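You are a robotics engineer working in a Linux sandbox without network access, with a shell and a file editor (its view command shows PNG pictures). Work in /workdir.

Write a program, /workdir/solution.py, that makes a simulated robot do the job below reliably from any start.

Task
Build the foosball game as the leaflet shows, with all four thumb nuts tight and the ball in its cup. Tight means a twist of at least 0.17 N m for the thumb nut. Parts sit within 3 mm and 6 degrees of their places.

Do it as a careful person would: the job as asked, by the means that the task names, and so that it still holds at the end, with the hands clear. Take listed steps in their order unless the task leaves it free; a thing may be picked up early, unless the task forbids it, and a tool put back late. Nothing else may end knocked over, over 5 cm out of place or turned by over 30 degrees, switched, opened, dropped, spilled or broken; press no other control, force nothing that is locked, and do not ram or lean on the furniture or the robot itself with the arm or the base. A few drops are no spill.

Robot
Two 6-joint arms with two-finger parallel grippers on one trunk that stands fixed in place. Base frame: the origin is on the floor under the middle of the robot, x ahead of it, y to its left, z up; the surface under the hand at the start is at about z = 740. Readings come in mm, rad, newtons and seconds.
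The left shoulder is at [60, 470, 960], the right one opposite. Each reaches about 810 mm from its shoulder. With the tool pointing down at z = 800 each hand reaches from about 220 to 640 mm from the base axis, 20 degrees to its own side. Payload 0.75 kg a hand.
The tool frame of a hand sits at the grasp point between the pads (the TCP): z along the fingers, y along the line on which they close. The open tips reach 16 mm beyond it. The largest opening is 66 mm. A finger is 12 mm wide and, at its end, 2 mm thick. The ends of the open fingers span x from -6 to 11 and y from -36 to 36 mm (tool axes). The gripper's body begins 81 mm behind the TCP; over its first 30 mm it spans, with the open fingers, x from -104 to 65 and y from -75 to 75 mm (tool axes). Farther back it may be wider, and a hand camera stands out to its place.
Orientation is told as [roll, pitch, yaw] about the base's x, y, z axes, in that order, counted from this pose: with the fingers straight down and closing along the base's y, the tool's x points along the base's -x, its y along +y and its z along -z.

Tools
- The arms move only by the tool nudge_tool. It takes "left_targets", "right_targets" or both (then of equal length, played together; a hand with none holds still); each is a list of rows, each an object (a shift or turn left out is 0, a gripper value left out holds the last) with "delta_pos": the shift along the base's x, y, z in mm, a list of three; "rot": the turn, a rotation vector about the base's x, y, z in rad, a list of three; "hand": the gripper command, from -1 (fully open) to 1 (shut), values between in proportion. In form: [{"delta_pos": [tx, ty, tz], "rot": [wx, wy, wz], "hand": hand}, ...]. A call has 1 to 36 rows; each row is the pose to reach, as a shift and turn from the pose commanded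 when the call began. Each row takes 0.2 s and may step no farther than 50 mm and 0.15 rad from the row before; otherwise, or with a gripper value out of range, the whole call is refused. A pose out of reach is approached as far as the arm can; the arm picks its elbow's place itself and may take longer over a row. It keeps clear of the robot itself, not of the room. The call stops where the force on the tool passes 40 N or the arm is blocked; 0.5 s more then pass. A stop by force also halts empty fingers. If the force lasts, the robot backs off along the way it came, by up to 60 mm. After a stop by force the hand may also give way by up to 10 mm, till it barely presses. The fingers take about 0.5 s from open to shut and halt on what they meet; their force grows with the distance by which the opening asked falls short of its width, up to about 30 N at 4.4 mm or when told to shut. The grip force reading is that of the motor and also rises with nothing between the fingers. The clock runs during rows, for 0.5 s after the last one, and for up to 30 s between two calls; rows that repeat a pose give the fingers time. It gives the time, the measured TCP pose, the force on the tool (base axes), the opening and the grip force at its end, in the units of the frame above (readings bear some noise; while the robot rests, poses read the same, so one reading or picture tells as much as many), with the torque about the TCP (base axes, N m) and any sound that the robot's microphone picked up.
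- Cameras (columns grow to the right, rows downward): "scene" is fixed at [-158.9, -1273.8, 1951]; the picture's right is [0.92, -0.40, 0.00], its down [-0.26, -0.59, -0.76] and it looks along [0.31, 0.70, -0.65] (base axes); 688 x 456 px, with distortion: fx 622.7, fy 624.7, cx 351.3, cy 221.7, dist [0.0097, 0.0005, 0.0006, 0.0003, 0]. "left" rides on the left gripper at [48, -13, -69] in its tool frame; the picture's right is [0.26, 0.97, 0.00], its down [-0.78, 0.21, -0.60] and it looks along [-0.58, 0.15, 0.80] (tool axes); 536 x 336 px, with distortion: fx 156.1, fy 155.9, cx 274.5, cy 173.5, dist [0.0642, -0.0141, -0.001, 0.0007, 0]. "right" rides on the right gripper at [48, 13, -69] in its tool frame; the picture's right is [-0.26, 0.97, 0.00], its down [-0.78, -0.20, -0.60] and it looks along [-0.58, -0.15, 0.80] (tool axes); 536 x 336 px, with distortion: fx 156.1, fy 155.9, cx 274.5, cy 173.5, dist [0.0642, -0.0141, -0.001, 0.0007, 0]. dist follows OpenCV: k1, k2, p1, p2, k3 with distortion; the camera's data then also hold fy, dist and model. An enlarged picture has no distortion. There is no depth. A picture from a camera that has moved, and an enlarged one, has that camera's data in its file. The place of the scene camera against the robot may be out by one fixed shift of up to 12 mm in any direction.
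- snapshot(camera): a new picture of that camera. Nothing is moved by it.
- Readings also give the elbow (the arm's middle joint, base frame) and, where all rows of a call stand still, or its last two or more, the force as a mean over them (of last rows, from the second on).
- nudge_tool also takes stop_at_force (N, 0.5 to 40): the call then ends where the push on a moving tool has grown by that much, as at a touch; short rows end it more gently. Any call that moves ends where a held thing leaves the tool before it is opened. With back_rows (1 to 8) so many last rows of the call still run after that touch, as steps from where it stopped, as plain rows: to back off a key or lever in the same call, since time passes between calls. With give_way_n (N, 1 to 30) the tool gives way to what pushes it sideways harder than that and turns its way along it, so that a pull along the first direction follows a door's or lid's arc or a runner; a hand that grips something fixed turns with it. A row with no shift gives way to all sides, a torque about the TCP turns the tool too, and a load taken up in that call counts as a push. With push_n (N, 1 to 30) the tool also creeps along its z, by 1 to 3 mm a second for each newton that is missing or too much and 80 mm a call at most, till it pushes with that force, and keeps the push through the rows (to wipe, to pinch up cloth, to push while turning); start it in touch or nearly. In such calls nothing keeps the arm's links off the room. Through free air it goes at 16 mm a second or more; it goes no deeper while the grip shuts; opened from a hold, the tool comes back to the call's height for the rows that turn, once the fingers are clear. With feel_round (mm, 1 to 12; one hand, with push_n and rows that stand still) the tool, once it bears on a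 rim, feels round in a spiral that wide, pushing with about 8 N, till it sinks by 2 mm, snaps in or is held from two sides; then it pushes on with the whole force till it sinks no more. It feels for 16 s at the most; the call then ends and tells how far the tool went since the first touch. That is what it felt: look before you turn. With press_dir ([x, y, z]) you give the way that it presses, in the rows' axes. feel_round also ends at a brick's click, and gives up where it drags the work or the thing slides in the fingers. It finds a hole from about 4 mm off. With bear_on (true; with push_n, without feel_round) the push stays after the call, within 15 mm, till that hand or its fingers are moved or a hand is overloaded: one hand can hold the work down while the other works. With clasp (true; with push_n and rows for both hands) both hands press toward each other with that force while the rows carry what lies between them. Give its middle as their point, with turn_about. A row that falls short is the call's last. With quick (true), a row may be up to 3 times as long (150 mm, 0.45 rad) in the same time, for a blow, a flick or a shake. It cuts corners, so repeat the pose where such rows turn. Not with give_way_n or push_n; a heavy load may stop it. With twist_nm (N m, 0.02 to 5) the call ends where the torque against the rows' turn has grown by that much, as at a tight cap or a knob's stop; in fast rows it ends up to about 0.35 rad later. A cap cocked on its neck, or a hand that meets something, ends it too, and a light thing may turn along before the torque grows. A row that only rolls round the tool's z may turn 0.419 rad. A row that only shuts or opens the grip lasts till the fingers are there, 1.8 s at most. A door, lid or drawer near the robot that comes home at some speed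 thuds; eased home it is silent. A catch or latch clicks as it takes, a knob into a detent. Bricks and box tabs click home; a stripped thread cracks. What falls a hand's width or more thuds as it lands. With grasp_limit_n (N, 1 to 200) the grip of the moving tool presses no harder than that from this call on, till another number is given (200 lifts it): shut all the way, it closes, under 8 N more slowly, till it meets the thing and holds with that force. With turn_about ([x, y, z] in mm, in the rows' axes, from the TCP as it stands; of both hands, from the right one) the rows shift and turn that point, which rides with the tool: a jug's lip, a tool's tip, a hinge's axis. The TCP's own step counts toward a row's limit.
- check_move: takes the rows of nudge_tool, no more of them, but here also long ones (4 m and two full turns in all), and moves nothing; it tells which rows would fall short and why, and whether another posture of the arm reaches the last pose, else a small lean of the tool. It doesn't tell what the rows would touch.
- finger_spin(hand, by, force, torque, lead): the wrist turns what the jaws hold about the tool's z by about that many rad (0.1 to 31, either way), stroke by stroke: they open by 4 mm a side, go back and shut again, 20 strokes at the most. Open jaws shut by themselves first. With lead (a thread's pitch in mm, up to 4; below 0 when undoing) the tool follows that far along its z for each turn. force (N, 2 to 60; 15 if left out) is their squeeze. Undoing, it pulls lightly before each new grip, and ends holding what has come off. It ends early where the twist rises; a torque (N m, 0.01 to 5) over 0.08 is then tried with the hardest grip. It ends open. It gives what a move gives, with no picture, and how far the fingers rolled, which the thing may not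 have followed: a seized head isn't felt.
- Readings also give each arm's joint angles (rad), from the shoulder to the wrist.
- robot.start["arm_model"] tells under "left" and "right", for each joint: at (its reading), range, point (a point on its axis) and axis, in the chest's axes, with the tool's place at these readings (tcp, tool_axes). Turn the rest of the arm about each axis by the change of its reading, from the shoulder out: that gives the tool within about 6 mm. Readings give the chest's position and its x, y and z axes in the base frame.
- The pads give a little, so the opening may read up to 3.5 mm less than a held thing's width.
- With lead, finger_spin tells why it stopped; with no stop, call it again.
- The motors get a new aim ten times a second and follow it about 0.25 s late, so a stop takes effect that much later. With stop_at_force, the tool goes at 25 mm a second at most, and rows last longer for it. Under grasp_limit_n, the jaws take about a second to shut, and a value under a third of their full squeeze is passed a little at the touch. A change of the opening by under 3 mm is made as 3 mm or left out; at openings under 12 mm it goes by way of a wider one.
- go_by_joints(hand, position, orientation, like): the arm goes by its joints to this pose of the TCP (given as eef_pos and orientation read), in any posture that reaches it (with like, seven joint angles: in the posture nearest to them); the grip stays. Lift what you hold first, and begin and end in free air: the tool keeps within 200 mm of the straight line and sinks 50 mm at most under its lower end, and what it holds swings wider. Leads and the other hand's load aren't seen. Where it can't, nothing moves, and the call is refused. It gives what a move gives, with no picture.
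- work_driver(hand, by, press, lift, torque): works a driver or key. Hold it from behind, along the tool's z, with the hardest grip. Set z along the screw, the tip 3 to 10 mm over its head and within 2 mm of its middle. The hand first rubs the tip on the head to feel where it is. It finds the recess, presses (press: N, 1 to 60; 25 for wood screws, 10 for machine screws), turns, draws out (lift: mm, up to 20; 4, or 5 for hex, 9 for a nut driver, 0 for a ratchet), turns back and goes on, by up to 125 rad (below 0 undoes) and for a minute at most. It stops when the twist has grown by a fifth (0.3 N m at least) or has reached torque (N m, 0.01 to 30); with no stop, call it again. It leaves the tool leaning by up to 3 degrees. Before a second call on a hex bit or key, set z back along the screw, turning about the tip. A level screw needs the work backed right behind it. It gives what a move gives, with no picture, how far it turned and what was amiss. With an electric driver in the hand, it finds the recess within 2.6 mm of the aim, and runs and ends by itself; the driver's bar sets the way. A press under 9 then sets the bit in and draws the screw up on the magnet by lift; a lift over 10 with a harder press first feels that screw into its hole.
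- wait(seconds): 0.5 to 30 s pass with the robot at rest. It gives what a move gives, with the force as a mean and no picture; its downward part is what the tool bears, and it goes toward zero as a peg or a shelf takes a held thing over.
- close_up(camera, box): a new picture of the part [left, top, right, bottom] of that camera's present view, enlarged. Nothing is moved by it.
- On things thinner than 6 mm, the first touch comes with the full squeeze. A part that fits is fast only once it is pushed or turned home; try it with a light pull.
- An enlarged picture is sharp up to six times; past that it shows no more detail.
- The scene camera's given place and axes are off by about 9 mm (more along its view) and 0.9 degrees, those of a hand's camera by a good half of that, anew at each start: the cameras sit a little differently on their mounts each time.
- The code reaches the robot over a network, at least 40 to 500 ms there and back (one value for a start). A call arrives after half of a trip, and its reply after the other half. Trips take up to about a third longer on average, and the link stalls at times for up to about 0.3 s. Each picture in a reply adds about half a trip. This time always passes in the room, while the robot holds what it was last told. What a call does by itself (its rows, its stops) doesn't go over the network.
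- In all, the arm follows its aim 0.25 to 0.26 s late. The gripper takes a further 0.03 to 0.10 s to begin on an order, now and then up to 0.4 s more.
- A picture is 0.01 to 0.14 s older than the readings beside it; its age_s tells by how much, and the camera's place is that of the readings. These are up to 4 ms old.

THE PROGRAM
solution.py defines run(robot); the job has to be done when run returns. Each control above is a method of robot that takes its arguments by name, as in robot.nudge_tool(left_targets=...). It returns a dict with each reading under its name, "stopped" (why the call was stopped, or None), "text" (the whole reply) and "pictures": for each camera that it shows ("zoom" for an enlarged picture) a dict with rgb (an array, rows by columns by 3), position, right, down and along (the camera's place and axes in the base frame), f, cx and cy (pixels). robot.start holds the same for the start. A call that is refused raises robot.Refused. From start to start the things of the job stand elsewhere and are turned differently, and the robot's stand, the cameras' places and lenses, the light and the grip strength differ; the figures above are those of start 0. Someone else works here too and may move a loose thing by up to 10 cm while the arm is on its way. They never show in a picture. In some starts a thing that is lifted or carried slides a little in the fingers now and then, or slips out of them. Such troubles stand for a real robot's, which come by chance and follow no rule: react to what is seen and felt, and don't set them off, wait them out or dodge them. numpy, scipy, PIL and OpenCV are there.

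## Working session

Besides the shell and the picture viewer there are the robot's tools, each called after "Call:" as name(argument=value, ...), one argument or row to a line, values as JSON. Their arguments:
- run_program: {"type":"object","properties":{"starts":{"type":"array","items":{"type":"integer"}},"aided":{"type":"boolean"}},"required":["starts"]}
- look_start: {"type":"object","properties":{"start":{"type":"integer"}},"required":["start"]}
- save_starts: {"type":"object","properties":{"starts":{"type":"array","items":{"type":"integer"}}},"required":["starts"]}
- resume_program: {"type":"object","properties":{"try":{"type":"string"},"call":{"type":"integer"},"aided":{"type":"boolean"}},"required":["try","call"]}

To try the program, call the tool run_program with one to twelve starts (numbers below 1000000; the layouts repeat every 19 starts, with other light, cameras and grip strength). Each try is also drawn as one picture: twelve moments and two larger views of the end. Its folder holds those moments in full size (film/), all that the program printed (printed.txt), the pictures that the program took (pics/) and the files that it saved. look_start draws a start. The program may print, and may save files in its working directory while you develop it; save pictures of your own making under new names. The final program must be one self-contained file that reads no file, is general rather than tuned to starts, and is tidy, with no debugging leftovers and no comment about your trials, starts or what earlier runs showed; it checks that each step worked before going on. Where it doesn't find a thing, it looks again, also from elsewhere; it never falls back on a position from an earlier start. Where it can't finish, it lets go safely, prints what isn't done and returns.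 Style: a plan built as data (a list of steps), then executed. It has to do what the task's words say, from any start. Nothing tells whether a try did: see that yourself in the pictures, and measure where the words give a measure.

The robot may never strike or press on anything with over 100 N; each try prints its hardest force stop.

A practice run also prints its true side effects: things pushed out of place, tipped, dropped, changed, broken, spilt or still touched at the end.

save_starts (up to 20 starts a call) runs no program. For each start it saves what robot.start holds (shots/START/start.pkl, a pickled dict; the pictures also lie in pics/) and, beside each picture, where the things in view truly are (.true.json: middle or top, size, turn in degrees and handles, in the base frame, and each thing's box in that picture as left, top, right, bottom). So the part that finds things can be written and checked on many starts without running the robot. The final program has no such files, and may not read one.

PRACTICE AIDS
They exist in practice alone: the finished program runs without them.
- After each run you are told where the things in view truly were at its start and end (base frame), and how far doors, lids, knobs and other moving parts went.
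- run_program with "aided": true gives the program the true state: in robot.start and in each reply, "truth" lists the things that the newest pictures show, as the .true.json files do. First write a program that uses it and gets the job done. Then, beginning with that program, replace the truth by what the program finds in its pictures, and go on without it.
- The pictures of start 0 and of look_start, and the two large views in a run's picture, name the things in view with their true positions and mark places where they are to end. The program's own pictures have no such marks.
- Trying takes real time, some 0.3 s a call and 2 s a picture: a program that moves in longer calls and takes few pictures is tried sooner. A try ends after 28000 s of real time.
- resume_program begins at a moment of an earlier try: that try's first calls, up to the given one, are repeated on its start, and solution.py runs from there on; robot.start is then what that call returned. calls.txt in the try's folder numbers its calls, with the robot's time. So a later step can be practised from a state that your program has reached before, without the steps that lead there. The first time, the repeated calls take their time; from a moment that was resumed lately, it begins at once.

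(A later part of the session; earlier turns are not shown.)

```bash
cd /workdir; cat src/n_hands.py
```

```text
# ---------------------------------------------------------------- taking, seating and screwing

HOVER = 45.0
STROKE, TIGHT, PRYING, NUT_FLATS = 2.8, 0.29, 0.235, 21.3


class Load:
    """A thing in a hand; `hold` is its pose in the tool's frame."""

    def __init__(self, arm, thing, width):
        self.arm, self.thing, self.width = arm, thing, width
        self.hold, self.opening = inverse(arm.tool) @ thing.pose, OPEN

    @property
    def held(self):
        return bool(-4.5 < self.arm.opening - self.width < 2.5 and self.arm.opening > 1.5)

    def ends(self, poses, costs, relief):
        """The best of these poses for the thing as it sits in the fingers."""
        return Ends(self.arm, Grasps([inverse(self.hold)], [self.width], [0]), poses, costs, relief, steepest=55 * DEG)


class Belief:
    """How far a held thing may truly be from where it seems to be: shifts along its x and y, and a turn."""

    def __init__(self):
        self.errors = np.random.default_rng(0).standard_t(4, (2500, 3)) * (0.5, 0.5, 0.25 * DEG)
        self.weights = np.ones(len(self.errors))

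    def chances(self, offsets, points):
        gaps = misses(offsets[:, None] + self.errors, points)
        return np.prod([0.5 - 0.5 * np.tanh((gap - point[4]) / 0.4) for gap, point in zip(gaps, points)], axis=0)

    def best(self, points):
        offsets = np.vstack([np.zeros(3), -self.errors[:300]])
        return offsets[np.argmax(self.chances(offsets, points) @ self.weights - 2 * np.abs(offsets) @ (1, 1, 100))]

    def rule_out(self, offset, points):
        self.weights *= 1 - 0.85 * self.chances(offset[None], points)[0]
        self.weights /= self.weights.mean()


def round_about(point, size):
    """The corners of a flat box round a point."""
    return point + block((-size, -size, -0.3 * size), (size, size, 0.3 * size))


def offset_of(place):
    return np.r_[place[:2, 3], math.atan2(place[1, 0], place[0, 0])]


def misses(offsets, points):
    """By how much the points of a gate are off, in the directions that count, at these offsets."""
    x, y, yaw = np.moveaxis(offsets, -1, 0)
    return [np.hypot(along * (x - yaw * py), across * (y + yaw * px)) for px, py, along, across, _ in points]


def height_of(place, points):
    """How high the highest point of a gate is."""
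    return apply(place, [(x, y, 0) for x, y, *_ in points])[:, 2].max()


class Hands(Scout):
    """The things that the hands can do."""

    def __init__(self, robot):
        super().__init__(robot)
        self.load = None

    def close_looks(self, arm, ahead, sizes):
        """A near view of what lies `ahead` of the fingers, and a wider one."""
        return [arm.look(round_about(apply(arm.tool, EZ * ahead), size)) for size in sizes]

    def close_in(self, arm, tool, opening, slack):
        """Slides the open fingers to a pose along their length and shuts them."""
        way = tool[:3, 2]
        arm.grip(opening)
        arm.glide(shifted(tool, -way * 22), 12)
        for _ in range(3):
            arm.dip(shifted(tool, -way * 15), way)
            miss = apply(inverse(tool), apply(arm.tool, PAD)) - PAD + EZ * 15
            record("close in", None, miss=miss)
            if abs(miss[1]) < slack and abs(miss[0]) < 1.5:
                break
        arm.sink(15 - miss[2], way, 4)
        arm.grip(0)

    def let_go(self, arm, opening):
        arm.relax()
        arm.grip(opening)
        self.load = None
        arm.glide(arm.within_reach(arm.tool @ pose(-EZ * 32)), 8)

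    # Taking.

    def hover(self, leg):
        """Looks at a thing from two places just before the grasp; tells whether it lies as the leg was planned for."""
        arm, thing, tool, relief = leg.arm, leg.thing, leg.tool, self.table.relief()
        before = roomiest(arm, [tool @ pose(-EZ * (HOVER + more)) for more in (0, 15, 30, 45)], relief)
        self.go(arm, beside(arm, before, 32, relief), opening=OPEN)
        views = [arm.look(round_about(apply(tool, EZ * 10), 50))]
        self.go(arm, before)
        views += [arm.look(round_about(apply(tool, EZ * 10), size)) for size in (45, 160)[:1 + (thing.kind.shape.reach > 40)]]
        doubt = arm.doubt(thing.pose[:3, 3]) + loose_doubt(thing.kind, thing.pose, 5, 2.5, views[1].eye)
        if not self.refit(views, thing, doubt, 0.27):
            raise Trouble(f"the {thing.kind.name} is not as it was")
        return turns_from(thing.pose, leg.start) < 8 * DEG and norm((thing.pose - leg.start)[:3, 3]) < 7

    def take(self, leg):
        arm, thing = leg.arm, leg.thing
        self.close_in(arm, leg.tool, leg.openings[0], (leg.openings[0] - leg.width) / 6)
        thing.pose = thing.pose @ leg.taking
        self.load = Load(arm, thing, leg.width)
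        record("shut", None, opening=arm.opening, miss=difference(arm.tool, thing.pose @ leg.grasp))
        if not self.load.held:
            raise Trouble(f"the fingers did not get the {thing.kind.name}")
        arm.glide(arm.within_reach(shifted(arm.tool, EZ * 28)), 6)
        self.sight_load(self.close_looks(arm, 12, (35, 160)), 3.0)

    def sight_load(self, views, slide):
        """Sees how the thing sits in the fingers; it has likely slid by about `slide`, but may have gone farther."""
        load = self.load
        thing, tool, best = load.thing, load.arm.tool, 0.0
        before, turns = tool @ load.hold, np.array([0.7, 2 if thing.kind.shape.reach > 30 else 0.7, 0.5])
        for size in (slide, 7.0) * load.held:
            thing.pose = before
            doubt = spread(turns * size, np.array([1, 0.4, 1]) * size, tool, apply(tool, PAD) - before[:3, 3])
            share = self.refit(views, thing, doubt)
            if share > best + 0.08:
                best, load.hold = share, inverse(tool) @ thing.pose
            if best > 0.62:
                break
        thing.pose = tool @ load.hold
        if not best:
            raise Trouble(f"the {thing.kind.name} does not sit in the fingers as it should")

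    # Putting down.

    def set_down(self, place, opening):
        """Puts the held thing down in a free spot."""
        load = self.load
        arm, local = load.arm, inverse(self.table.cabinet.pose) @ place
        self.go(arm, arm.within_reach(shifted(place, EZ * 22) @ inverse(load.hold)), load)
        if place[2, 3] > TABLE + WALL_TOP:
            place = self.sight_both(1.5) @ local
        else:
            self.sight_load(self.close_looks(arm, 12, (35, 160)), 1.5)
        arm.glide(shifted(place @ inverse(load.hold), EZ * 13), 8)
        arm.dip(shifted(place @ inverse(load.hold), EZ * 5))
        arm.sink((arm.tool @ load.hold)[2, 3] - place[2, 3] + 2.0)
        load.thing.pose = load.thing.kind.settled(place)[1]
        self.let_go(arm, opening)

    def sight_both(self, slide=0.8):
        """The cabinet's pose and the held thing's, both from the same pictures."""
        arm = self.load.arm
        views = self.close_looks(arm, 16, (38, 160))
        self.sight_load(views, slide)
        return self.sight_cabinet(arm, views)

    def insert(self, step, end):
        """Brings the held thing over its seat, turned about like `end`, down through its gates, and lets it go."""
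        load, table = self.load, self.table
        arm, kind = load.arm, load.thing.kind
        top = max([level for level, _ in kind.gates] + [3.0])
        for rise, freedom in ((20, math.pi), (10, 35 * DEG)):
            poses, costs = seatings(kind, table.cabinet.pose @ step.release)
            turns = turns_from(poses, end)
            ends = load.ends(poses, np.where(turns <= freedom, costs + turns, np.inf), table.relief(load.thing))
            if not ends.possible[0]:
                raise Trouble(f"the {kind.name} can't be seated as it is held")
            end, target = ends.pose[0], inverse(table.cabinet.pose) @ ends.pose[0]
            over = shifted(end, EZ * (top + rise)) @ inverse(load.hold)
            self.go(arm, arm.within_reach(over), load) if rise == 20 else arm.glide(over, 6)
            cabinet = self.sight_both(2.0)
        seat, roll, belief = levelled(target), inverse(levelled(target)) @ target, Belief()
        if step.screwed:
            seat = shifted(seat, self.sight_error(cabinet, shifted(target, -EZ * step.above)))
            arm.glide(shifted(cabinet @ seat, EZ * (top + 10)) @ inverse(load.hold), 8)
            cabinet = self.sight_both()
        for level, points in kind.gates or [(0.0, [(0, 0, 1, 1, 1.5)])]:
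            cabinet = self.pass_gate(cabinet, seat, roll, level, points, belief)
        self.lower(cabinet @ seat, -2.0 if kind.gates else 0.0)
        self.let_go(arm, ends.opening[0])

    def sight_error(self, cabinet, seat):
        """How far off the held nut appears, along the line of sight: it is set on the rail beside its seat to tell."""
        load = self.load
        arm = load.arm
        tool = max((cabinet @ shifted(seat, EX * 30 * side) @ inverse(load.hold) for side in SIDES), key=arm.room)
        arm.glide(shifted(tool, EZ * 19), 8)
        arm.dip(shifted(tool, EZ * 3))
        arm.sink(arm.tool[2, 3] - tool[2, 3] + 5)
        local = inverse(self.sight_both()) @ arm.tool
        sight = local[:3, :3] @ (arm.mount[:3, 3] - apply(load.hold, NUT.shape.high * EZ))
        height = (local @ load.hold)[2, 3] - seat[2, 3]
        record("sounded", None, height=height)
        arm.glide(shifted(tool, EZ * 19), 8)
        return sight / sight[2] * np.clip(height, -2.5, 2.5)

    def lower(self, seat, height):
        """Sinks the held thing toward a height over its seat, as long as it follows."""
        arm = self.load.arm
        while True:
            left = (inverse(seat) @ arm.tool @ self.load.hold)[2, 3] - height
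            if left < 0.3:
                return
            before = arm.tool[2, 3]
            arm.sink(min(left, 12), step=3)
            if left <= 12 or before - arm.tool[2, 3] < 6:
                return

    def pass_gate(self, cabinet, seat, roll, level, points, belief):
        """Tries the likeliest aims in turn until the held thing sinks below a gate's level."""
        load = self.load
        arm = load.arm

        def now():
            return inverse(cabinet @ seat) @ arm.tool @ load.hold

        self.lower(cabinet @ seat, level + 10)
        for _ in range(20):
            aim = belief.best(points)
            for _ in range(5):
                arm.dip(cabinet @ seat @ flat_pose(*aim[:2], level + 2.5, aim[2]) @ roll @ inverse(load.hold))
                tried = offset_of(now())
                record("dip", None, aim=aim, tried=tried, height=now()[2, 3] - level)
                chance, best = belief.chances(np.array([tried, aim]), points) @ belief.weights
                if chance > 0.55 * best:
                    break
            if max(misses(tried - aim, points)) > 3.5:
                break
            if not level:
                return cabinet
            arm.sink(now()[2, 3] - level + 4.5)
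            record("peck", None, height=now()[2, 3] - level, offset=offset_of(now()))
            cabinet = self.sight_both()
            record("seen", None, height=height_of(now(), points) - level, offset=offset_of(now()))
            if height_of(now(), points) < level - 1.6 and max(misses(offset_of(now()), points)) < (1.7 if load.thing.kind is NUT else 5):
                return cabinet
            belief.rule_out(tried, points)
        raise Trouble(f"the {load.thing.kind.name} would not go in")

    def is_seated(self, step, thing, arm=None):
        """Looks from two sides whether a thing sits where it should; first from where `arm` let it go."""
        table, kind = self.table, thing.kind
        seat = table.cabinet.pose @ (step.release if step.screwed else step.seat)
        thing.pose = min(seat @ kind.twins, key=lambda twin: turns_from(twin, thing.pose))
        local = inverse(table.cabinet.pose) @ thing.pose
        ends = np.outer((-1, 1), EX * min(kind.shape.high[0], 80))
        slants = [thing.pose[:3, :3] @ (x, y, -1) for y in (-0.8, 0.8, -0.5, 0.5) for x in (0, -0.4, 0.4)]
        sightings = []
        for _ in range(2):
            if arm and not sightings:
                arm.grip(OPEN)
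                views = self.close_looks(arm, 45, (45, 160))
            else:
                arm = self.face(apply(thing.pose, ends + kind.shape.high * EZ), 190, directions=slants, blockers=table.bodies(thing))
                if not arm:
                    break
                views = [arm.look(thing.corners(25)), arm.look(table.cabinet.corners())]
            sightings.append((views, self.sight_cabinet(arm, views)))
            slants.sort(key=lambda slant: unit(slant) @ unit(thing.middle - views[0].eye))
        views = [view for sighting in sightings for view in self.anchored(*sighting)]
        thing.pose = wanted = table.cabinet.pose @ local
        shows = self.refit(views, thing, spread(2, 2.5) + kind.sway(wanted))
        miss = (apply(thing.pose, ends) - apply(wanted, ends)) @ wanted[:3, :3]
        miss[:, 2] -= np.clip(miss[:, 2], -step.above * step.screwed, 0)
        record("seated", None, miss=miss.round(1).tolist())
        if not shows or (np.abs(miss) > kind.play).any():
            return False
        table.loose.remove(thing)
        table.seated[step] = thing
        return True

    # Screwing.

    def grip_nut(self, arm, step, nut):
        """Centres the open fingers round a nut on its stud and shuts them; tells its height over its seat."""
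        views = self.close_looks(arm, arm.tool[2, 3] - nut.pose[2, 3] - 8, (30, 120))
        cabinet = self.sight_cabinet(arm, views)
        nut.pose = cabinet @ shifted(step.seat, EZ * (nut.pose[2, 3] - TABLE - RAIL_TOP))
        shows = self.refit(views, nut, spread(0.5, (0.7, 0.7, 1.2)))
        x, y, height = apply(inverse(cabinet @ step.seat), nut.pose[:3, 3])
        if not shows or math.hypot(x, y) > 2.5:
            self.table.loose.append(self.table.seated.pop(step))
            raise Trouble("the nut is not on its stud")
        tool = pose(nut.pose[:3, 3] + EZ * NUT_GRIP, swing(arm.tool[:3, 2], -EZ) @ arm.tool[:3, :3])
        nut.pose = self.table.cabinet.pose @ shifted(step.seat, EZ * height)
        if arm.tool[2, 3] > tool[2, 3] + 10:
            arm.glide(shifted(tool, EZ * 8), 8, opening=38)
        for _ in range(3):
            if norm(arm.tool[:2, 3] - tool[:2, 3]) < 0.8 and abs(arm.tool[2, 3] - tool[2, 3]) < 1.2:
                break
            arm.dip(tool)
        arm.grip(0)
        record("nut", None, height=height, miss=difference(arm.tool, tool), opening=arm.opening)
        if not 18 < arm.opening < 26:
            raise Trouble("the fingers did not get the nut")
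        return height

    def tighten(self, step):
        """Turns a nut down stroke by stroke, and then slowly until it takes the twist that counts as tight."""
        nut, bound = self.table.seated[step], False
        over = pose(nut.pose[:3, 3] + EZ * (NUT_GRIP + 24), DOWN)
        arm = max(self.arms, key=lambda a: min(a.link.longest - norm(a.link.wrist(over) - a.link.shoulder), 25) - 5 * (a in self.parked))
        over = over @ flat_pose(0, 0, 0, wrap(-STROKE - arm.reading_for(over)[5]))
        self.go(arm, arm.within_reach(over), opening=OPEN)
        for _ in range(18):
            height = self.grip_nut(arm, step, nut)
            careful = bound or height < 1.7
            tight = careful and self.wring(arm)
            if not careful:
                bound = bool(arm.roll(STROKE - arm.read[5], 0.4, 0.9, twist_nm=0.14)["stopped"])
                record("stroke", None, stopped=bound, angle=arm.read[5], moment=arm.reply[f"{arm.side}_moment"])
            arm.relax()
            arm.grip(38)
            if tight or bound:
                arm.glide(arm.within_reach(pose(nut.pose[:3, 3] + EZ * (NUT_GRIP + 24), arm.tool[:3, :3])), 8)
            else:
                arm.sink(-5, step=5)
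            if tight and height < 2.2:
                nut.pose = self.table.cabinet.pose @ step.seat
                return
            arm.roll(-STROKE - arm.read[5], 0.4)
        raise Trouble("the nut does not get tight")

    def wring(self, arm):
        """Turns a gripped nut step by step, in smaller ones while it binds; tells whether it got tight.

        With a weak grip the nut's corners pry the fingers open before the full twist shows.
        """
        twists, narrowest = [0.0, 0.0], arm.opening
        while arm.read[5] < STROKE - 0.15 and len(twists) < 60 and arm.opening > NUT_FLATS - 0.7:
            angle = min(0.1 if max(twists[-6:]) > 0.15 else 0.35, STROKE - arm.read[5])
            twists.append(arm.roll(angle, 0.4)[f"{arm.side}_moment"][2])
            narrowest = min(narrowest, arm.opening)
            record("wring", None, twist=twists[-1], opening=arm.opening)
            if sorted(twists[-4:])[-2] > (PRYING if arm.opening > narrowest + 0.55 else TIGHT) or twists[-1] > 1.6 * TIGHT:
                return True
        return False

    # Centring.

    def sight_creep(self, step):
        """How far a seated rod has slid from the middle."""
        table, rod = self.table, self.table.seated[step]
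        arm = self.face(rod.corners(), 240)
        if not arm:
            raise Trouble(f"no camera can be turned on the {step.title}")
        views = [arm.look(rod.corners(20)), arm.look(table.cabinet.corners())]
        views = self.anchored(views, self.sight_cabinet(arm, views))
        rod.pose = seat = table.cabinet.pose @ step.seat
        if not self.refit(views, rod, spread(0.2, (5.5, 0.4, 0.4), seat)):
            raise Trouble(f"the {step.title} does not show in its slots")
        record("creep", None, creep=apply(inverse(seat), rod.pose[:3, 3]))
        return apply(inverse(seat), rod.pose[:3, 3])[0]

    def slide(self, step, distance):
        """Takes hold of a seated rod and slides it along its slots."""
        table, rod = self.table, self.table.seated[step]
        picks = {arm: Ends(arm, grasps_of(rod.kind), rod.pose[None], 0.0, table.relief(rod), margin=8.0) for arm in self.arms}
        leg = min((Leg(arm, rod, pick, pick, True) for arm, pick in picks.items()), key=lambda leg: leg.cost)
        if not np.isfinite(leg.cost):
            raise Trouble(f"no hand reaches the {step.title}")
        arm, places = leg.arm, []
        self.hover(leg)
        self.close_in(arm, leg.tool, leg.openings[0], 1.0)
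        for _ in range(12):
            seat = self.sight_cabinet(arm, self.close_looks(arm, 16, (160,))) @ step.seat
            places.append(apply(inverse(seat) @ arm.tool, PAD)[0])
            left = distance - (places[-1] - places[0])
            record("slid", None, left=left)
            if abs(left) < 0.8:
                break
            arm.sink(np.clip(0.7 * left, -2.5, 2.5), seat[:3, 0], 3)
        self.let_go(arm, leg.openings[0])

    def centre(self, step):
        """Slides a rod back to the middle if it has crept along its slots."""
        for _ in range(3):
            creep = self.sight_creep(step)
            if abs(creep) < 1.7:
                return
            self.slide(step, -creep)
        if abs(self.sight_creep(step)) > 2.2:
            raise Trouble(f"the {step.title} can't be brought to the middle")

    # Towing.

    def grip_pin(self, pin, shift):
        """Takes hold of a stud or pin so that the hand can draw it by this shift."""
        table, choices = self.table, []
        top = table.cabinet.pose @ pose(PINS[pin])
        for arm in self.arms:
            _, tools, costs = Ends(arm, grasps_of(PIN), top @ PIN.twins, 0.0, table.relief()).all
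            room = arm.room(pose(shift) @ tools)
            costs = costs + np.maximum(0, 1.5 - room / 12) + 0.3 * (arm in self.parked) + 0.4 * carried(tools, PAD[None])[:, 0, 2]
            choices += [(cost, arm, tool) for cost, tool in zip(costs, tools)]
        cost, arm, tool = min(choices, key=lambda choice: choice[0], default=(np.inf, None, None))
        if not np.isfinite(cost):
            raise Trouble("no hand can take hold of the cabinet")
        local = inverse(table.cabinet.pose) @ tool
        self.go(arm, arm.within_reach(tool @ pose(-EZ * HOVER)), opening=30)
        cabinet = self.sight_cabinet(arm, self.close_looks(arm, HOVER + 16, (45, 160)), 5)
        self.close_in(arm, cabinet @ local, 17, 2.0)
        for _ in range(3):
            if arm.opening > 8:
                arm.grip(17)
                arm.dip(shifted(arm.tool, EZ * 2.5))
                arm.grip(0)
        record("pin", None, opening=arm.opening)
        if not 2.5 < arm.opening < 8:
            raise Trouble("the fingers did not get the pin")
        return arm

    def station(self, firm, later):
        """Draws the cabinet, pull by pull, to where the firm needs are met, and the later ones as far as can be."""
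        table, arm, held, series = self.table, None, None, []
        for made in range(45):
            series = plan_tow(table, self.arms, firm, later, made, held, series)
            if not series:
                break
            pin, heading, steps = series.pop(0)
            series = [[pin, heading, steps - 2]] * (steps > 2) + series
            way = turn(EZ * heading * DEG) @ EX * TOW_STEP
            shift = way * min(steps, 2)
            if pin != held or arm.room(shifted(arm.tool, shift)) < 0:
                if arm:
                    self.let_go(arm, 17)
                arm, held = self.grip_pin(pin, way * steps), pin
                level = arm.tool
            before = arm.tool[:3, 3]
            arm.haul(arm.within_reach(pose(np.r_[before[:2], level[2, 3]] + shift, level[:3, :3])))
            gone = arm.tool[:3, 3] - before
            centre, yaw = towed(*station_of(table.cabinet.pose), flat(PINS[pin]), flat(gone))
            table.move_cabinet(flat_pose(centre[0].real, centre[0].imag, TABLE, yaw[0]))
            record("pull", None, pin=pin, shift=shift, gone=gone, opening=arm.opening, to=table.cabinet.pose)
            if arm.opening > 2.5:
                self.sight_cabinet(arm, self.close_looks(arm, 30, (200,)), 6)
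            else:
                self.let_go(arm, 17)
                self.locate_cabinet()
                arm = held = None
        if arm:
            self.let_go(arm, 17)
```

```bash
cd /workdir; cat src/d_kinds.py; cat dev/res.sh dev/stub.py dev/build.py
```

```text
class Kind:
    """What is known of one sort of thing.

    key: the colour that gives it away. rests: the directions in it that may point up.
    twins: in how many turns about z it is the same. grips: point, closing line, width, cost.
    gates: on its way down to its place, at which height which points must be how well aimed.
    marks: points of which the camera should see one while the thing is held.
    rolls: by how much it may be turned about x when it is put in its place.
    leans: from which angles it falls back to its first rest.
    play: how far off along x, y and z it may seem when it is in its place.
    square: it is large and stands level on the table, about square to the robot.
    """

    def __init__(self, name, shape, key, count=1, rests=(EZ,), twins=1, grips=(), gates=(), marks=(),
                 rolls=(0,), leans=(12, 24), play=2.3, square=False):
        self.name, self.shape, self.key, self.count, self.square = name, shape, MATERIAL[key], count, square
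        self.rests, self.twins, self.play = unit(rests), spins(twins), play
        self.grips, self.gates, self.marks, self.leans = grips, gates, marks, leans
        self.skin = np.vstack([shape.corners, shape.edges[::4, :3]])
        self.bulk = grid(*(np.linspace(a, b, int((b - a) / 20) + 2) for a, b in zip(shape.low, shape.high)))
        self.rolls = np.array([pose(rotation=turn(EX * roll * DEG)) for roll in rolls])

    def resting(self, up):
        """Its pose on a level at height 0 with this direction up."""
        rotation = swing(up, EZ)
        return pose(-EZ * (self.shape.corners @ rotation[2]).min(), rotation)

    def settled(self, place):
        """The number of the rest to which it falls when it is let go at this pose, and its pose then."""
        nearness = (place @ self.twins)[:, 2, :3] @ self.rests.T + 0.2 * (np.arange(len(self.rests)) == 0)
        twin, rest = np.unravel_index(nearness.argmax(), nearness.shape)
        rotation = (place @ self.twins[twin])[:3, :3]
        return int(rest), pose(place[:3, 3], swing(rotation @ self.rests[rest], EZ) @ rotation)

    def sway(self, place):
        """The doubt about the pose of a thing that rolls freely about its x."""
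        return spread((10 * (len(self.rolls) > 1), 0, 0), 0, place)


class Thing:
    """One thing on the table, at the pose where it was last seen."""

    def __init__(self, kind, place):
        self.kind, self.pose = kind, place

    @property
    def body(self):
        return self.kind.shape, self.pose

    @property
    def middle(self):
        return apply(self.pose, self.kind.shape.middle)

    def corners(self, margin=0.0):
        return apply(self.pose, block(self.kind.shape.low - margin, self.kind.shape.high + margin))


def rod_kind(colour, role):
    men = (0,) if role == "keeper" else (-34, 34)
    places = (-40, -30, -20, 22) if role == "keeper" else (-14, -5, 5, 14)
    grips = [(EX * x, turn(EX * roll * DEG) @ EY, 7, 0.015 * abs(x + 20)) for x in places for roll in range(0, 180, 15)]
    return Kind(f"{colour} {role} rod", rod_shape(colour, men), colour, rests=(EZ, EY, -EY), grips=grips,
                gates=[(11.3, [(s * 79, 0, 0, 1, 3.0) for s in SIDES] + [(0, 0, 1, 0, 1.5)])],
                rolls=range(-30, 31, 15), play=(5, 4, 4))


def bar_kind(colour):
    grips = [((x, 0, 7), EY, 16, 0.02 * abs(x)) for x in range(-24, 25, 12)] + [((x, 0, 8.6), EY, 16, 0.6) for x in (-18, 0, 18)]
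    grips += [((0, 0, 12), EZ, 24.5, 1.0)] + [((s * 47, 0, 5.4), EZ, 10.8, 1.2) for s in SIDES]
    return Kind(f"{colour} score bar", bar_shape(colour), colour, rests=(EZ, EY), twins=2, grips=grips, leans=(34, 40),
                gates=[(9.0, [(s * 43, 0, 1, 1, 1.5) for s in SIDES])])


GOAL = Kind("goal", goal_shape(), "white", 2, (EZ, EY, EX),
            grips=[((x, 0, 44), EY, 54, 0.02 * abs(x)) for x in (-8, 0, 5, 9)]
            + [((0, y, 46), EX, 32, 0.5 + 0.02 * abs(y)) for y in (-12, 0, 12)],
            gates=[(57.0, [(-11, 0, 0, 1, 0.8), (-16, 0, 0, 1, 0.8)]),
                   (8.6, [(16, s * 27, 1, 0, 0.9) for s in SIDES] + [(16, 0, 0, 1, 0.7)])])
RODS = {(colour, role): rod_kind(colour, role) for colour in ("red", "blue") for role in ("keeper", "forward")}
RAIL = Kind("rail", rail_shape(), "rail", 2, (EZ, EY), 2, leans=(40, 46),
            grips=[((x, 0, 7), EY, 18, 0.6 * abs(x / 26) ** 3) for x in range(-39, 40, 13)]
            + [((x, 0, 6), EZ, 12, 0.6 * abs(x / 26) ** 3) for x in (-26, 0, 26)],
            marks=[(s * STUD[0], 0, RAIL_HEIGHT) for s in SIDES],
            gates=[(21.0, [(s * STUD[0], 0, 1, 1, 1.2) for s in SIDES])])
NUT = Kind("thumb nut", nut_shape(), "black", 4, (EZ, (0.74, 0, 0.67), EX, -EZ), 24,
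           grips=[(EZ * 10.4, EY, 24, 0.0), (EZ * 7.5, EY, 24, 2.5)],
           gates=[(3.0, [(0, 0, 1, 1, 0.85)] + [(5 * s, 5 * t, 0, 0, 2) for s in SIDES for t in SIDES])])
BARS = {colour: bar_kind(colour) for colour in ("red", "blue")}
BALL = Kind("ball", Shape([sphere("yellow", (0, 0, 0), BALL_RADIUS)]), "yellow", twins=24, play=5.0,
            grips=[((0, 0, 0), EY, 18, 0.0), ((0, 0, 2.3), EY, 18, 2.0)])
FRAME = Kind("cabinet", CABINET, "pitch")
LEAFLET = Kind("leaflet", leaflet_shape(), "white", square=True)
TRAY = Kind("tray", tray_shape(), "board", square=True)
RACK = Kind("rack", rack_shape(), "board", square=True)
PARTS = [RAIL, *BARS.values(), *RODS.values(), GOAL, NUT, BALL]
PIN = Kind("pin", Shape([cylinder("steel", EZ * -9, EZ * 0, 2.8), cylinder("wood", EZ * -20, EZ * -9, 30)]), "steel", twins=24,
           grips=[(EZ * z, EY, 5.5, 0.0) for z in (0.3, -1.5)])
PINS = np.array([(s * x, t * y, z) for x, y, z in ((*STUD, STUD_TOP), (141, 43, PIN_TOP)) for s in SIDES for t in SIDES])


# ---------------------------------------------------------------- the plan

class Step:
    """Puts a thing in its seat, given in the cabinet's frame. Steps of one stage may go in any order.

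    The thing is let go `above` its seat; a screwed thing is then turned down and tightened.
    """

    def __init__(self, stage, title, kind, seat, above=0.0, screwed=False):
        self.stage, self.title, self.kind, self.above, self.screwed = stage, title, kind, above, screwed
        self.seat = flat_pose(*seat[:3], seat[3] * DEG)
        self.release = shifted(self.seat, EZ * above)


PLAN = [
    Step(1, "goal at the red end", GOAL, (-151.8, 0, POCKET_FLOOR, 180)),
    Step(1, "goal at the blue end", GOAL, (151.8, 0, POCKET_FLOOR, 0)),
    Step(2, "red keeper rod", RODS["red", "keeper"], (-105, 0, ROD_LEVEL, 90)),
    Step(2, "red forward rod", RODS["red", "forward"], (35, 0, ROD_LEVEL, 90)),
    Step(3, "blue keeper rod", RODS["blue", "keeper"], (105, 0, ROD_LEVEL, -90)),
    Step(3, "blue forward rod", RODS["blue", "forward"], (-35, 0, ROD_LEVEL, -90)),
    Step(4, "rail on the cup's side", RAIL, (0, -STUD[1], WALL_TOP, 0)),
    Step(4, "rail on the plain side", RAIL, (0, STUD[1], WALL_TOP, 0)),
    Step(5, "nut at the red end, cup's side", NUT, (-STUD[0], -STUD[1], RAIL_TOP, 0), above=6.0, screwed=True),
    Step(5, "nut at the blue end, cup's side", NUT, (STUD[0], -STUD[1], RAIL_TOP, 0), above=6.0, screwed=True),
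    Step(5, "nut at the red end, plain side", NUT, (-STUD[0], STUD[1], RAIL_TOP, 0), above=6.0, screwed=True),
    Step(5, "nut at the blue end, plain side", NUT, (STUD[0], STUD[1], RAIL_TOP, 0), above=6.0, screwed=True),
    Step(6, "red score bar", BARS["red"], (-141, 0, WALL_TOP, 90)),
    Step(6, "blue score bar", BARS["blue"], (141, 0, WALL_TOP, 90)),
    Step(7, "ball in its cup", BALL, (0, -98.3, 67.0, 0), above=7.0),
]
SLIDING = [step for step in PLAN if step.kind in RODS.values()]


@functools.lru_cache(maxsize=None)
def built(steps):
    """The cabinet with the things of these steps in their seats, as one kind of thing."""
    solids = [solid.placed(step.seat) for step in steps for solid in step.kind.shape.solids]
    return Kind("cabinet", Shape(CABINET.solids + solids, CABINET.lines), "pitch")
#!/bin/bash
# res.sh RUN CALL [max troubles]: solution.py resumes from a checkpoint
cat > /workdir/solution.py <<X
import sys; sys.path.insert(0,'/workdir/dev')
import harness as H, builtins
H.F.print=lambda t: builtins.print(t.replace('; the commanded pose is now the measured one','').replace('stopped in row','row')[:110])
def hook(tag,x):
    if tag=='trouble':
        hook.n=getattr(hook,'n',0)+1
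        if hook.n>=${3:-6}: raise H.Stop()
    if tag=='checkpoint' and len(x.done)>=${4:-99}: raise H.Stop()
def run(robot): H.main(robot,resume=('$1',$2),hook=hook)
X
import sys; sys.path.insert(0,'/workdir/dev')
import harness as H, builtins
H.F.print=lambda t: builtins.print(t.replace('; the commanded pose is now the measured one','').replace('stopped in row','row')[:110])
def hook(tag,x):
    if tag=='trouble':
        hook.n=getattr(hook,'n',0)+1
        if hook.n>=8: raise H.Stop()
def run(robot): H.main(robot,hook=hook)
"""builds the self-contained solution from src"""
import glob,re,ast,sys
text=''.join(open(f).read() for f in sorted(glob.glob('/workdir/src/*.py')))
lines=[l for l in text.split('\n') if not l.strip().startswith('record(')]
text='\n'.join(lines)
tree=ast.parse(text)
assert 'record(' not in text
# unused names
names={}
for n in ast.walk(tree):
    if isinstance(n,ast.Name) and isinstance(n.ctx,ast.Load): names[n.id]=1
    if isinstance(n,ast.Attribute) and isinstance(n.ctx,ast.Load): names[n.attr]=1
for n in ast.walk(tree):
    if isinstance(n,(ast.FunctionDef,ast.ClassDef)) and n.name not in names and not n.name.startswith('__') and n.name!='run': print('unused def',n.name)
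    if isinstance(n,ast.Attribute) and isinstance(n.ctx,ast.Store) and n.attr not in names: print('unused attr',n.attr)
    if isinstance(n,(ast.Import,ast.ImportFrom)):
        for a in n.names:
            if (a.asname or a.name) not in names: print('unused import',a.name)
    if isinstance(n,ast.FunctionDef):
        loads={x.id for x in ast.walk(n) if isinstance(x,ast.Name) and isinstance(x.ctx,ast.Load)}
        st={x.id for x in ast.walk(n) if isinstance(x,ast.Name) and isinstance(x.ctx,ast.Store)}|{a.arg for a in n.args.args}
        for v in st-loads-{'_','self','cls'}: print('unused local',n.name,v)
for n in tree.body:
    if isinstance(n,ast.Assign):
        for x in ast.walk(n):
            if isinstance(x,ast.Name) and isinstance(x.ctx,ast.Store) and x.id not in names: print('unused const',x.id)
print(len(lines),'lines, longest',max(map(len,lines)))
open(sys.argv[1] if len(sys.argv)>1 else '/workdir/solution.py','w').write(text)
```

```bash
cd /workdir; grep -h " found " runs/042_start*/log.txt | head -5; grep -h " found " runs/042_start*/log.txt | sed -E 's/.*kind=([a-z ]+) quality=([0-9.]+).*/\1 \2/' | awk '{q=$NF; $NF=""; a[$0]=a[$0]" "q} END{for(k in a) print k":"a[k]}'; cat dev/t_shade.py; cat /tmp/t.py; ls runs | tail -12
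```

```text
c61 t102 found kind=leaflet quality=0.71 pose=(677.4,38.8,742.3|1 t0)
c61 t102 found kind=rail quality=0.94 pose=(489.6,-180.4,755.9|-4 t7)
c61 t102 found kind=thumb nut quality=0.93 pose=(324.0,-366.9,744.4|48 t18)
c61 t102 found kind=rail quality=0.92 pose=(448.5,-235.1,752.1|-0 t1)
c61 t102 found kind=thumb nut quality=0.87 pose=(589.0,-383.3,746.3|24 t10)
rack : 0.79 0.76 0.65 0.67 0.72 0.73 0.75 0.65
red keeper rod : 0.72 0.77 0.80 0.75 0.67 0.68 0.75 0.73
red score bar : 0.69 0.71 0.74 0.75 0.76 0.78 0.80 0.79 0.79 0.79 0.73 0.63 0.78 0.73 0.77 0.77
goal : 0.81 0.79 0.89 0.81 0.91 0.90 0.86 0.80 0.93 0.84 0.87 0.87 0.87 0.86 0.89 0.82
thumb nut : 0.93 0.87 0.82 0.54 0.89 0.94 0.90 0.90 0.54 0.84 0.88 0.93 0.89 0.78 0.85 0.53 0.96 0.95 0.88 0.89 0.94 0.94 0.89 0.65 0.95 0.95 0.90 0.95 0.95 0.92 0.81 0.80 0.96 0.92 0.89 0.85
leaflet : 0.71 0.62 0.58 0.58 0.65 0.71 0.60 0.65
red forward rod : 0.69 0.75 0.69 0.65 0.63 0.62 0.65 0.71
rail : 0.94 0.92 0.91 0.86 0.95 0.94 0.93 0.89 0.92 0.92 0.93 0.92 0.91 0.88 0.82 0.82
blue score bar : 0.70 0.75 0.78 0.72 0.71 0.79 0.82 0.79 0.78 0.77 0.70 0.66 0.80 0.72 0.79 0.68
blue forward rod : 0.73 0.74 0.76 0.70 0.66 0.69 0.68 0.73
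ball : 0.86 0.76 0.86 0.84 0.76 0.77 0.81 0.74 0.75 0.71 0.88 0.77 0.61 0.86 0.82 0.80
blue keeper rod : 0.81 0.76 0.81 0.79 0.70 0.68 0.70 0.79
tray : 0.83 0.84 0.82 0.87 0.83 0.86 0.87 0.80
"""finder on the recorded first surveys: quality of each true find and of the best false one"""
import sys; A=sys.argv[1:]; sys.argv=['x']; exec(open('/workdir/dev/show.py').read().split("if __name__")[0])
import re
F.record=lambda *a,**k:None
for run in A[0].split(','):
    L=open(folder(run)+'/log.txt').read().split('CHECKPOINT')[0]; ck=min(int(x.split('ck')[-1][:-4]) for x in glob.glob(folder(run)+'/ck*'))
    T=undump(folder(run)+'/ck%d.pkl'%ck).table
    T.phantoms=[]; E0=T.edge; F0=T.fixtures
    views=[get(run,int(i))['views'][0] for i in re.findall(r'#(\d+) tile',L)]
    colours=[Colours(v,T.masks()) for v in views]
    for c in colours: c.claim(*T.cabinet.body)
    known=[T.cabinet.body]+[t.body for t in T.fixtures]; out=[]; left=list(T.loose)
    import json; TT=json.load(open(glob.glob('/workdir/shots/%d/pics/*scene.true.json'%(int(run[9:])%19))[0])); TT=TT['things'] if isinstance(TT,dict) else TT
    tn=[np.array(t['centre']) for t in TT if t['name']=='thumb nut']
    for kind in PARTS:
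        qs=[]
        for k in range(kind.count):
            T.edge=(STAND_FRONT,0.); T.fixtures=F0[:1]; q,p=find(kind,colours,known,T.odds(kind,T.cabinet.pose[:3,3],700)); T.edge=E0; T.fixtures=F0
            if p is None: qs.append('-'); continue
            t=Thing(kind,p); m=[x for x in left if x.kind is kind and norm(x.middle-t.middle)<15]
            qs.append('%.2f%s'%(q,'' if (any(norm((x-t.middle)[:2])<18 for x in tn) if kind is NUT else m) else '!'+fmt(p)))
            if m: left.remove(m[0])
            known.append(t.body)
            for c in colours: c.claim(*t.body)
        if kind in (NUT,BALL) or '!' in ''.join(qs): out.append(kind.name.replace(' score','').replace(' rod','').replace('thumb ','')[:6]+' '+','.join(qs))
    fp=['%s %.2f%s'%(kind.name[:5],q,fmt(p) if q>0.5 else '') for kind in (RAIL,GOAL,NUT,BALL,BARS['red'],BARS['blue']) for q,p in [find(kind,colours,known,T.odds(kind,T.cabinet.pose[:3,3],700),ALL_LEVELS)] if q>0]
    print(run[9:],' '.join(out),'|| false:',' '.join(fp),flush=True)
import sys; sys.argv=['x']; exec(open('/workdir/dev/show.py').read().split("if __name__")[0])
b=undump(folder('043_start13')+'/ck1196.pkl'); T=b.table; T.phantoms=[]
v=get('043_start13',24)['views'][0]; c=Colours(v,T.masks())
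for t in T.assembly: c.claim(*t.body)
true=pose((455,64,756),turn(EX*np.pi)); px=v.project(true[:3,3])[0]; print(px,v.f,v.eye,v.tint)
x,y=px.astype(int)
print(v.rgb[y-20:y+24:4,x-4],v.rgb[y+10,x-24:x+25:6])
s=c.seeds(NUT); print(len(s),(np.linalg.norm(s-px,axis=1)<25).sum())
known=T.bodies(*T.loose)
q,p=judge(NUT,[c],true,loose_doubt(NUT,true,6,5,v.eye),known); f=fit([v],NUT.shape,true,loose_doubt(NUT,true,6,5,v.eye),known); print(q,fmt(p),f.share,likeness([c],NUT,f.pose,known))
q,p=find(NUT,[c],known,T.odds(NUT,true[:3,3],200),ALL_LEVELS); print(q,p is not None and fmt(p))
im=[v.rgb,np.repeat((c.maps[...,NUT.key]*255).astype(np.uint8)[...,None],3,2),draw(v,[(NUT.shape,f.pose)])]
cv2.imwrite('/tmp/m.png',np.hstack([cv2.resize(np.ascontiguousarray(i[y-70:y+70,x-70:x+70,::-1]),None,fx=3,fy=3) for i in im]))
042_start1
042_start11
042_start13
042_start27
042_start29
042_start3
042_start5
042_start7
043_start13
044_start13
m12.pkl
m2.pkl
```

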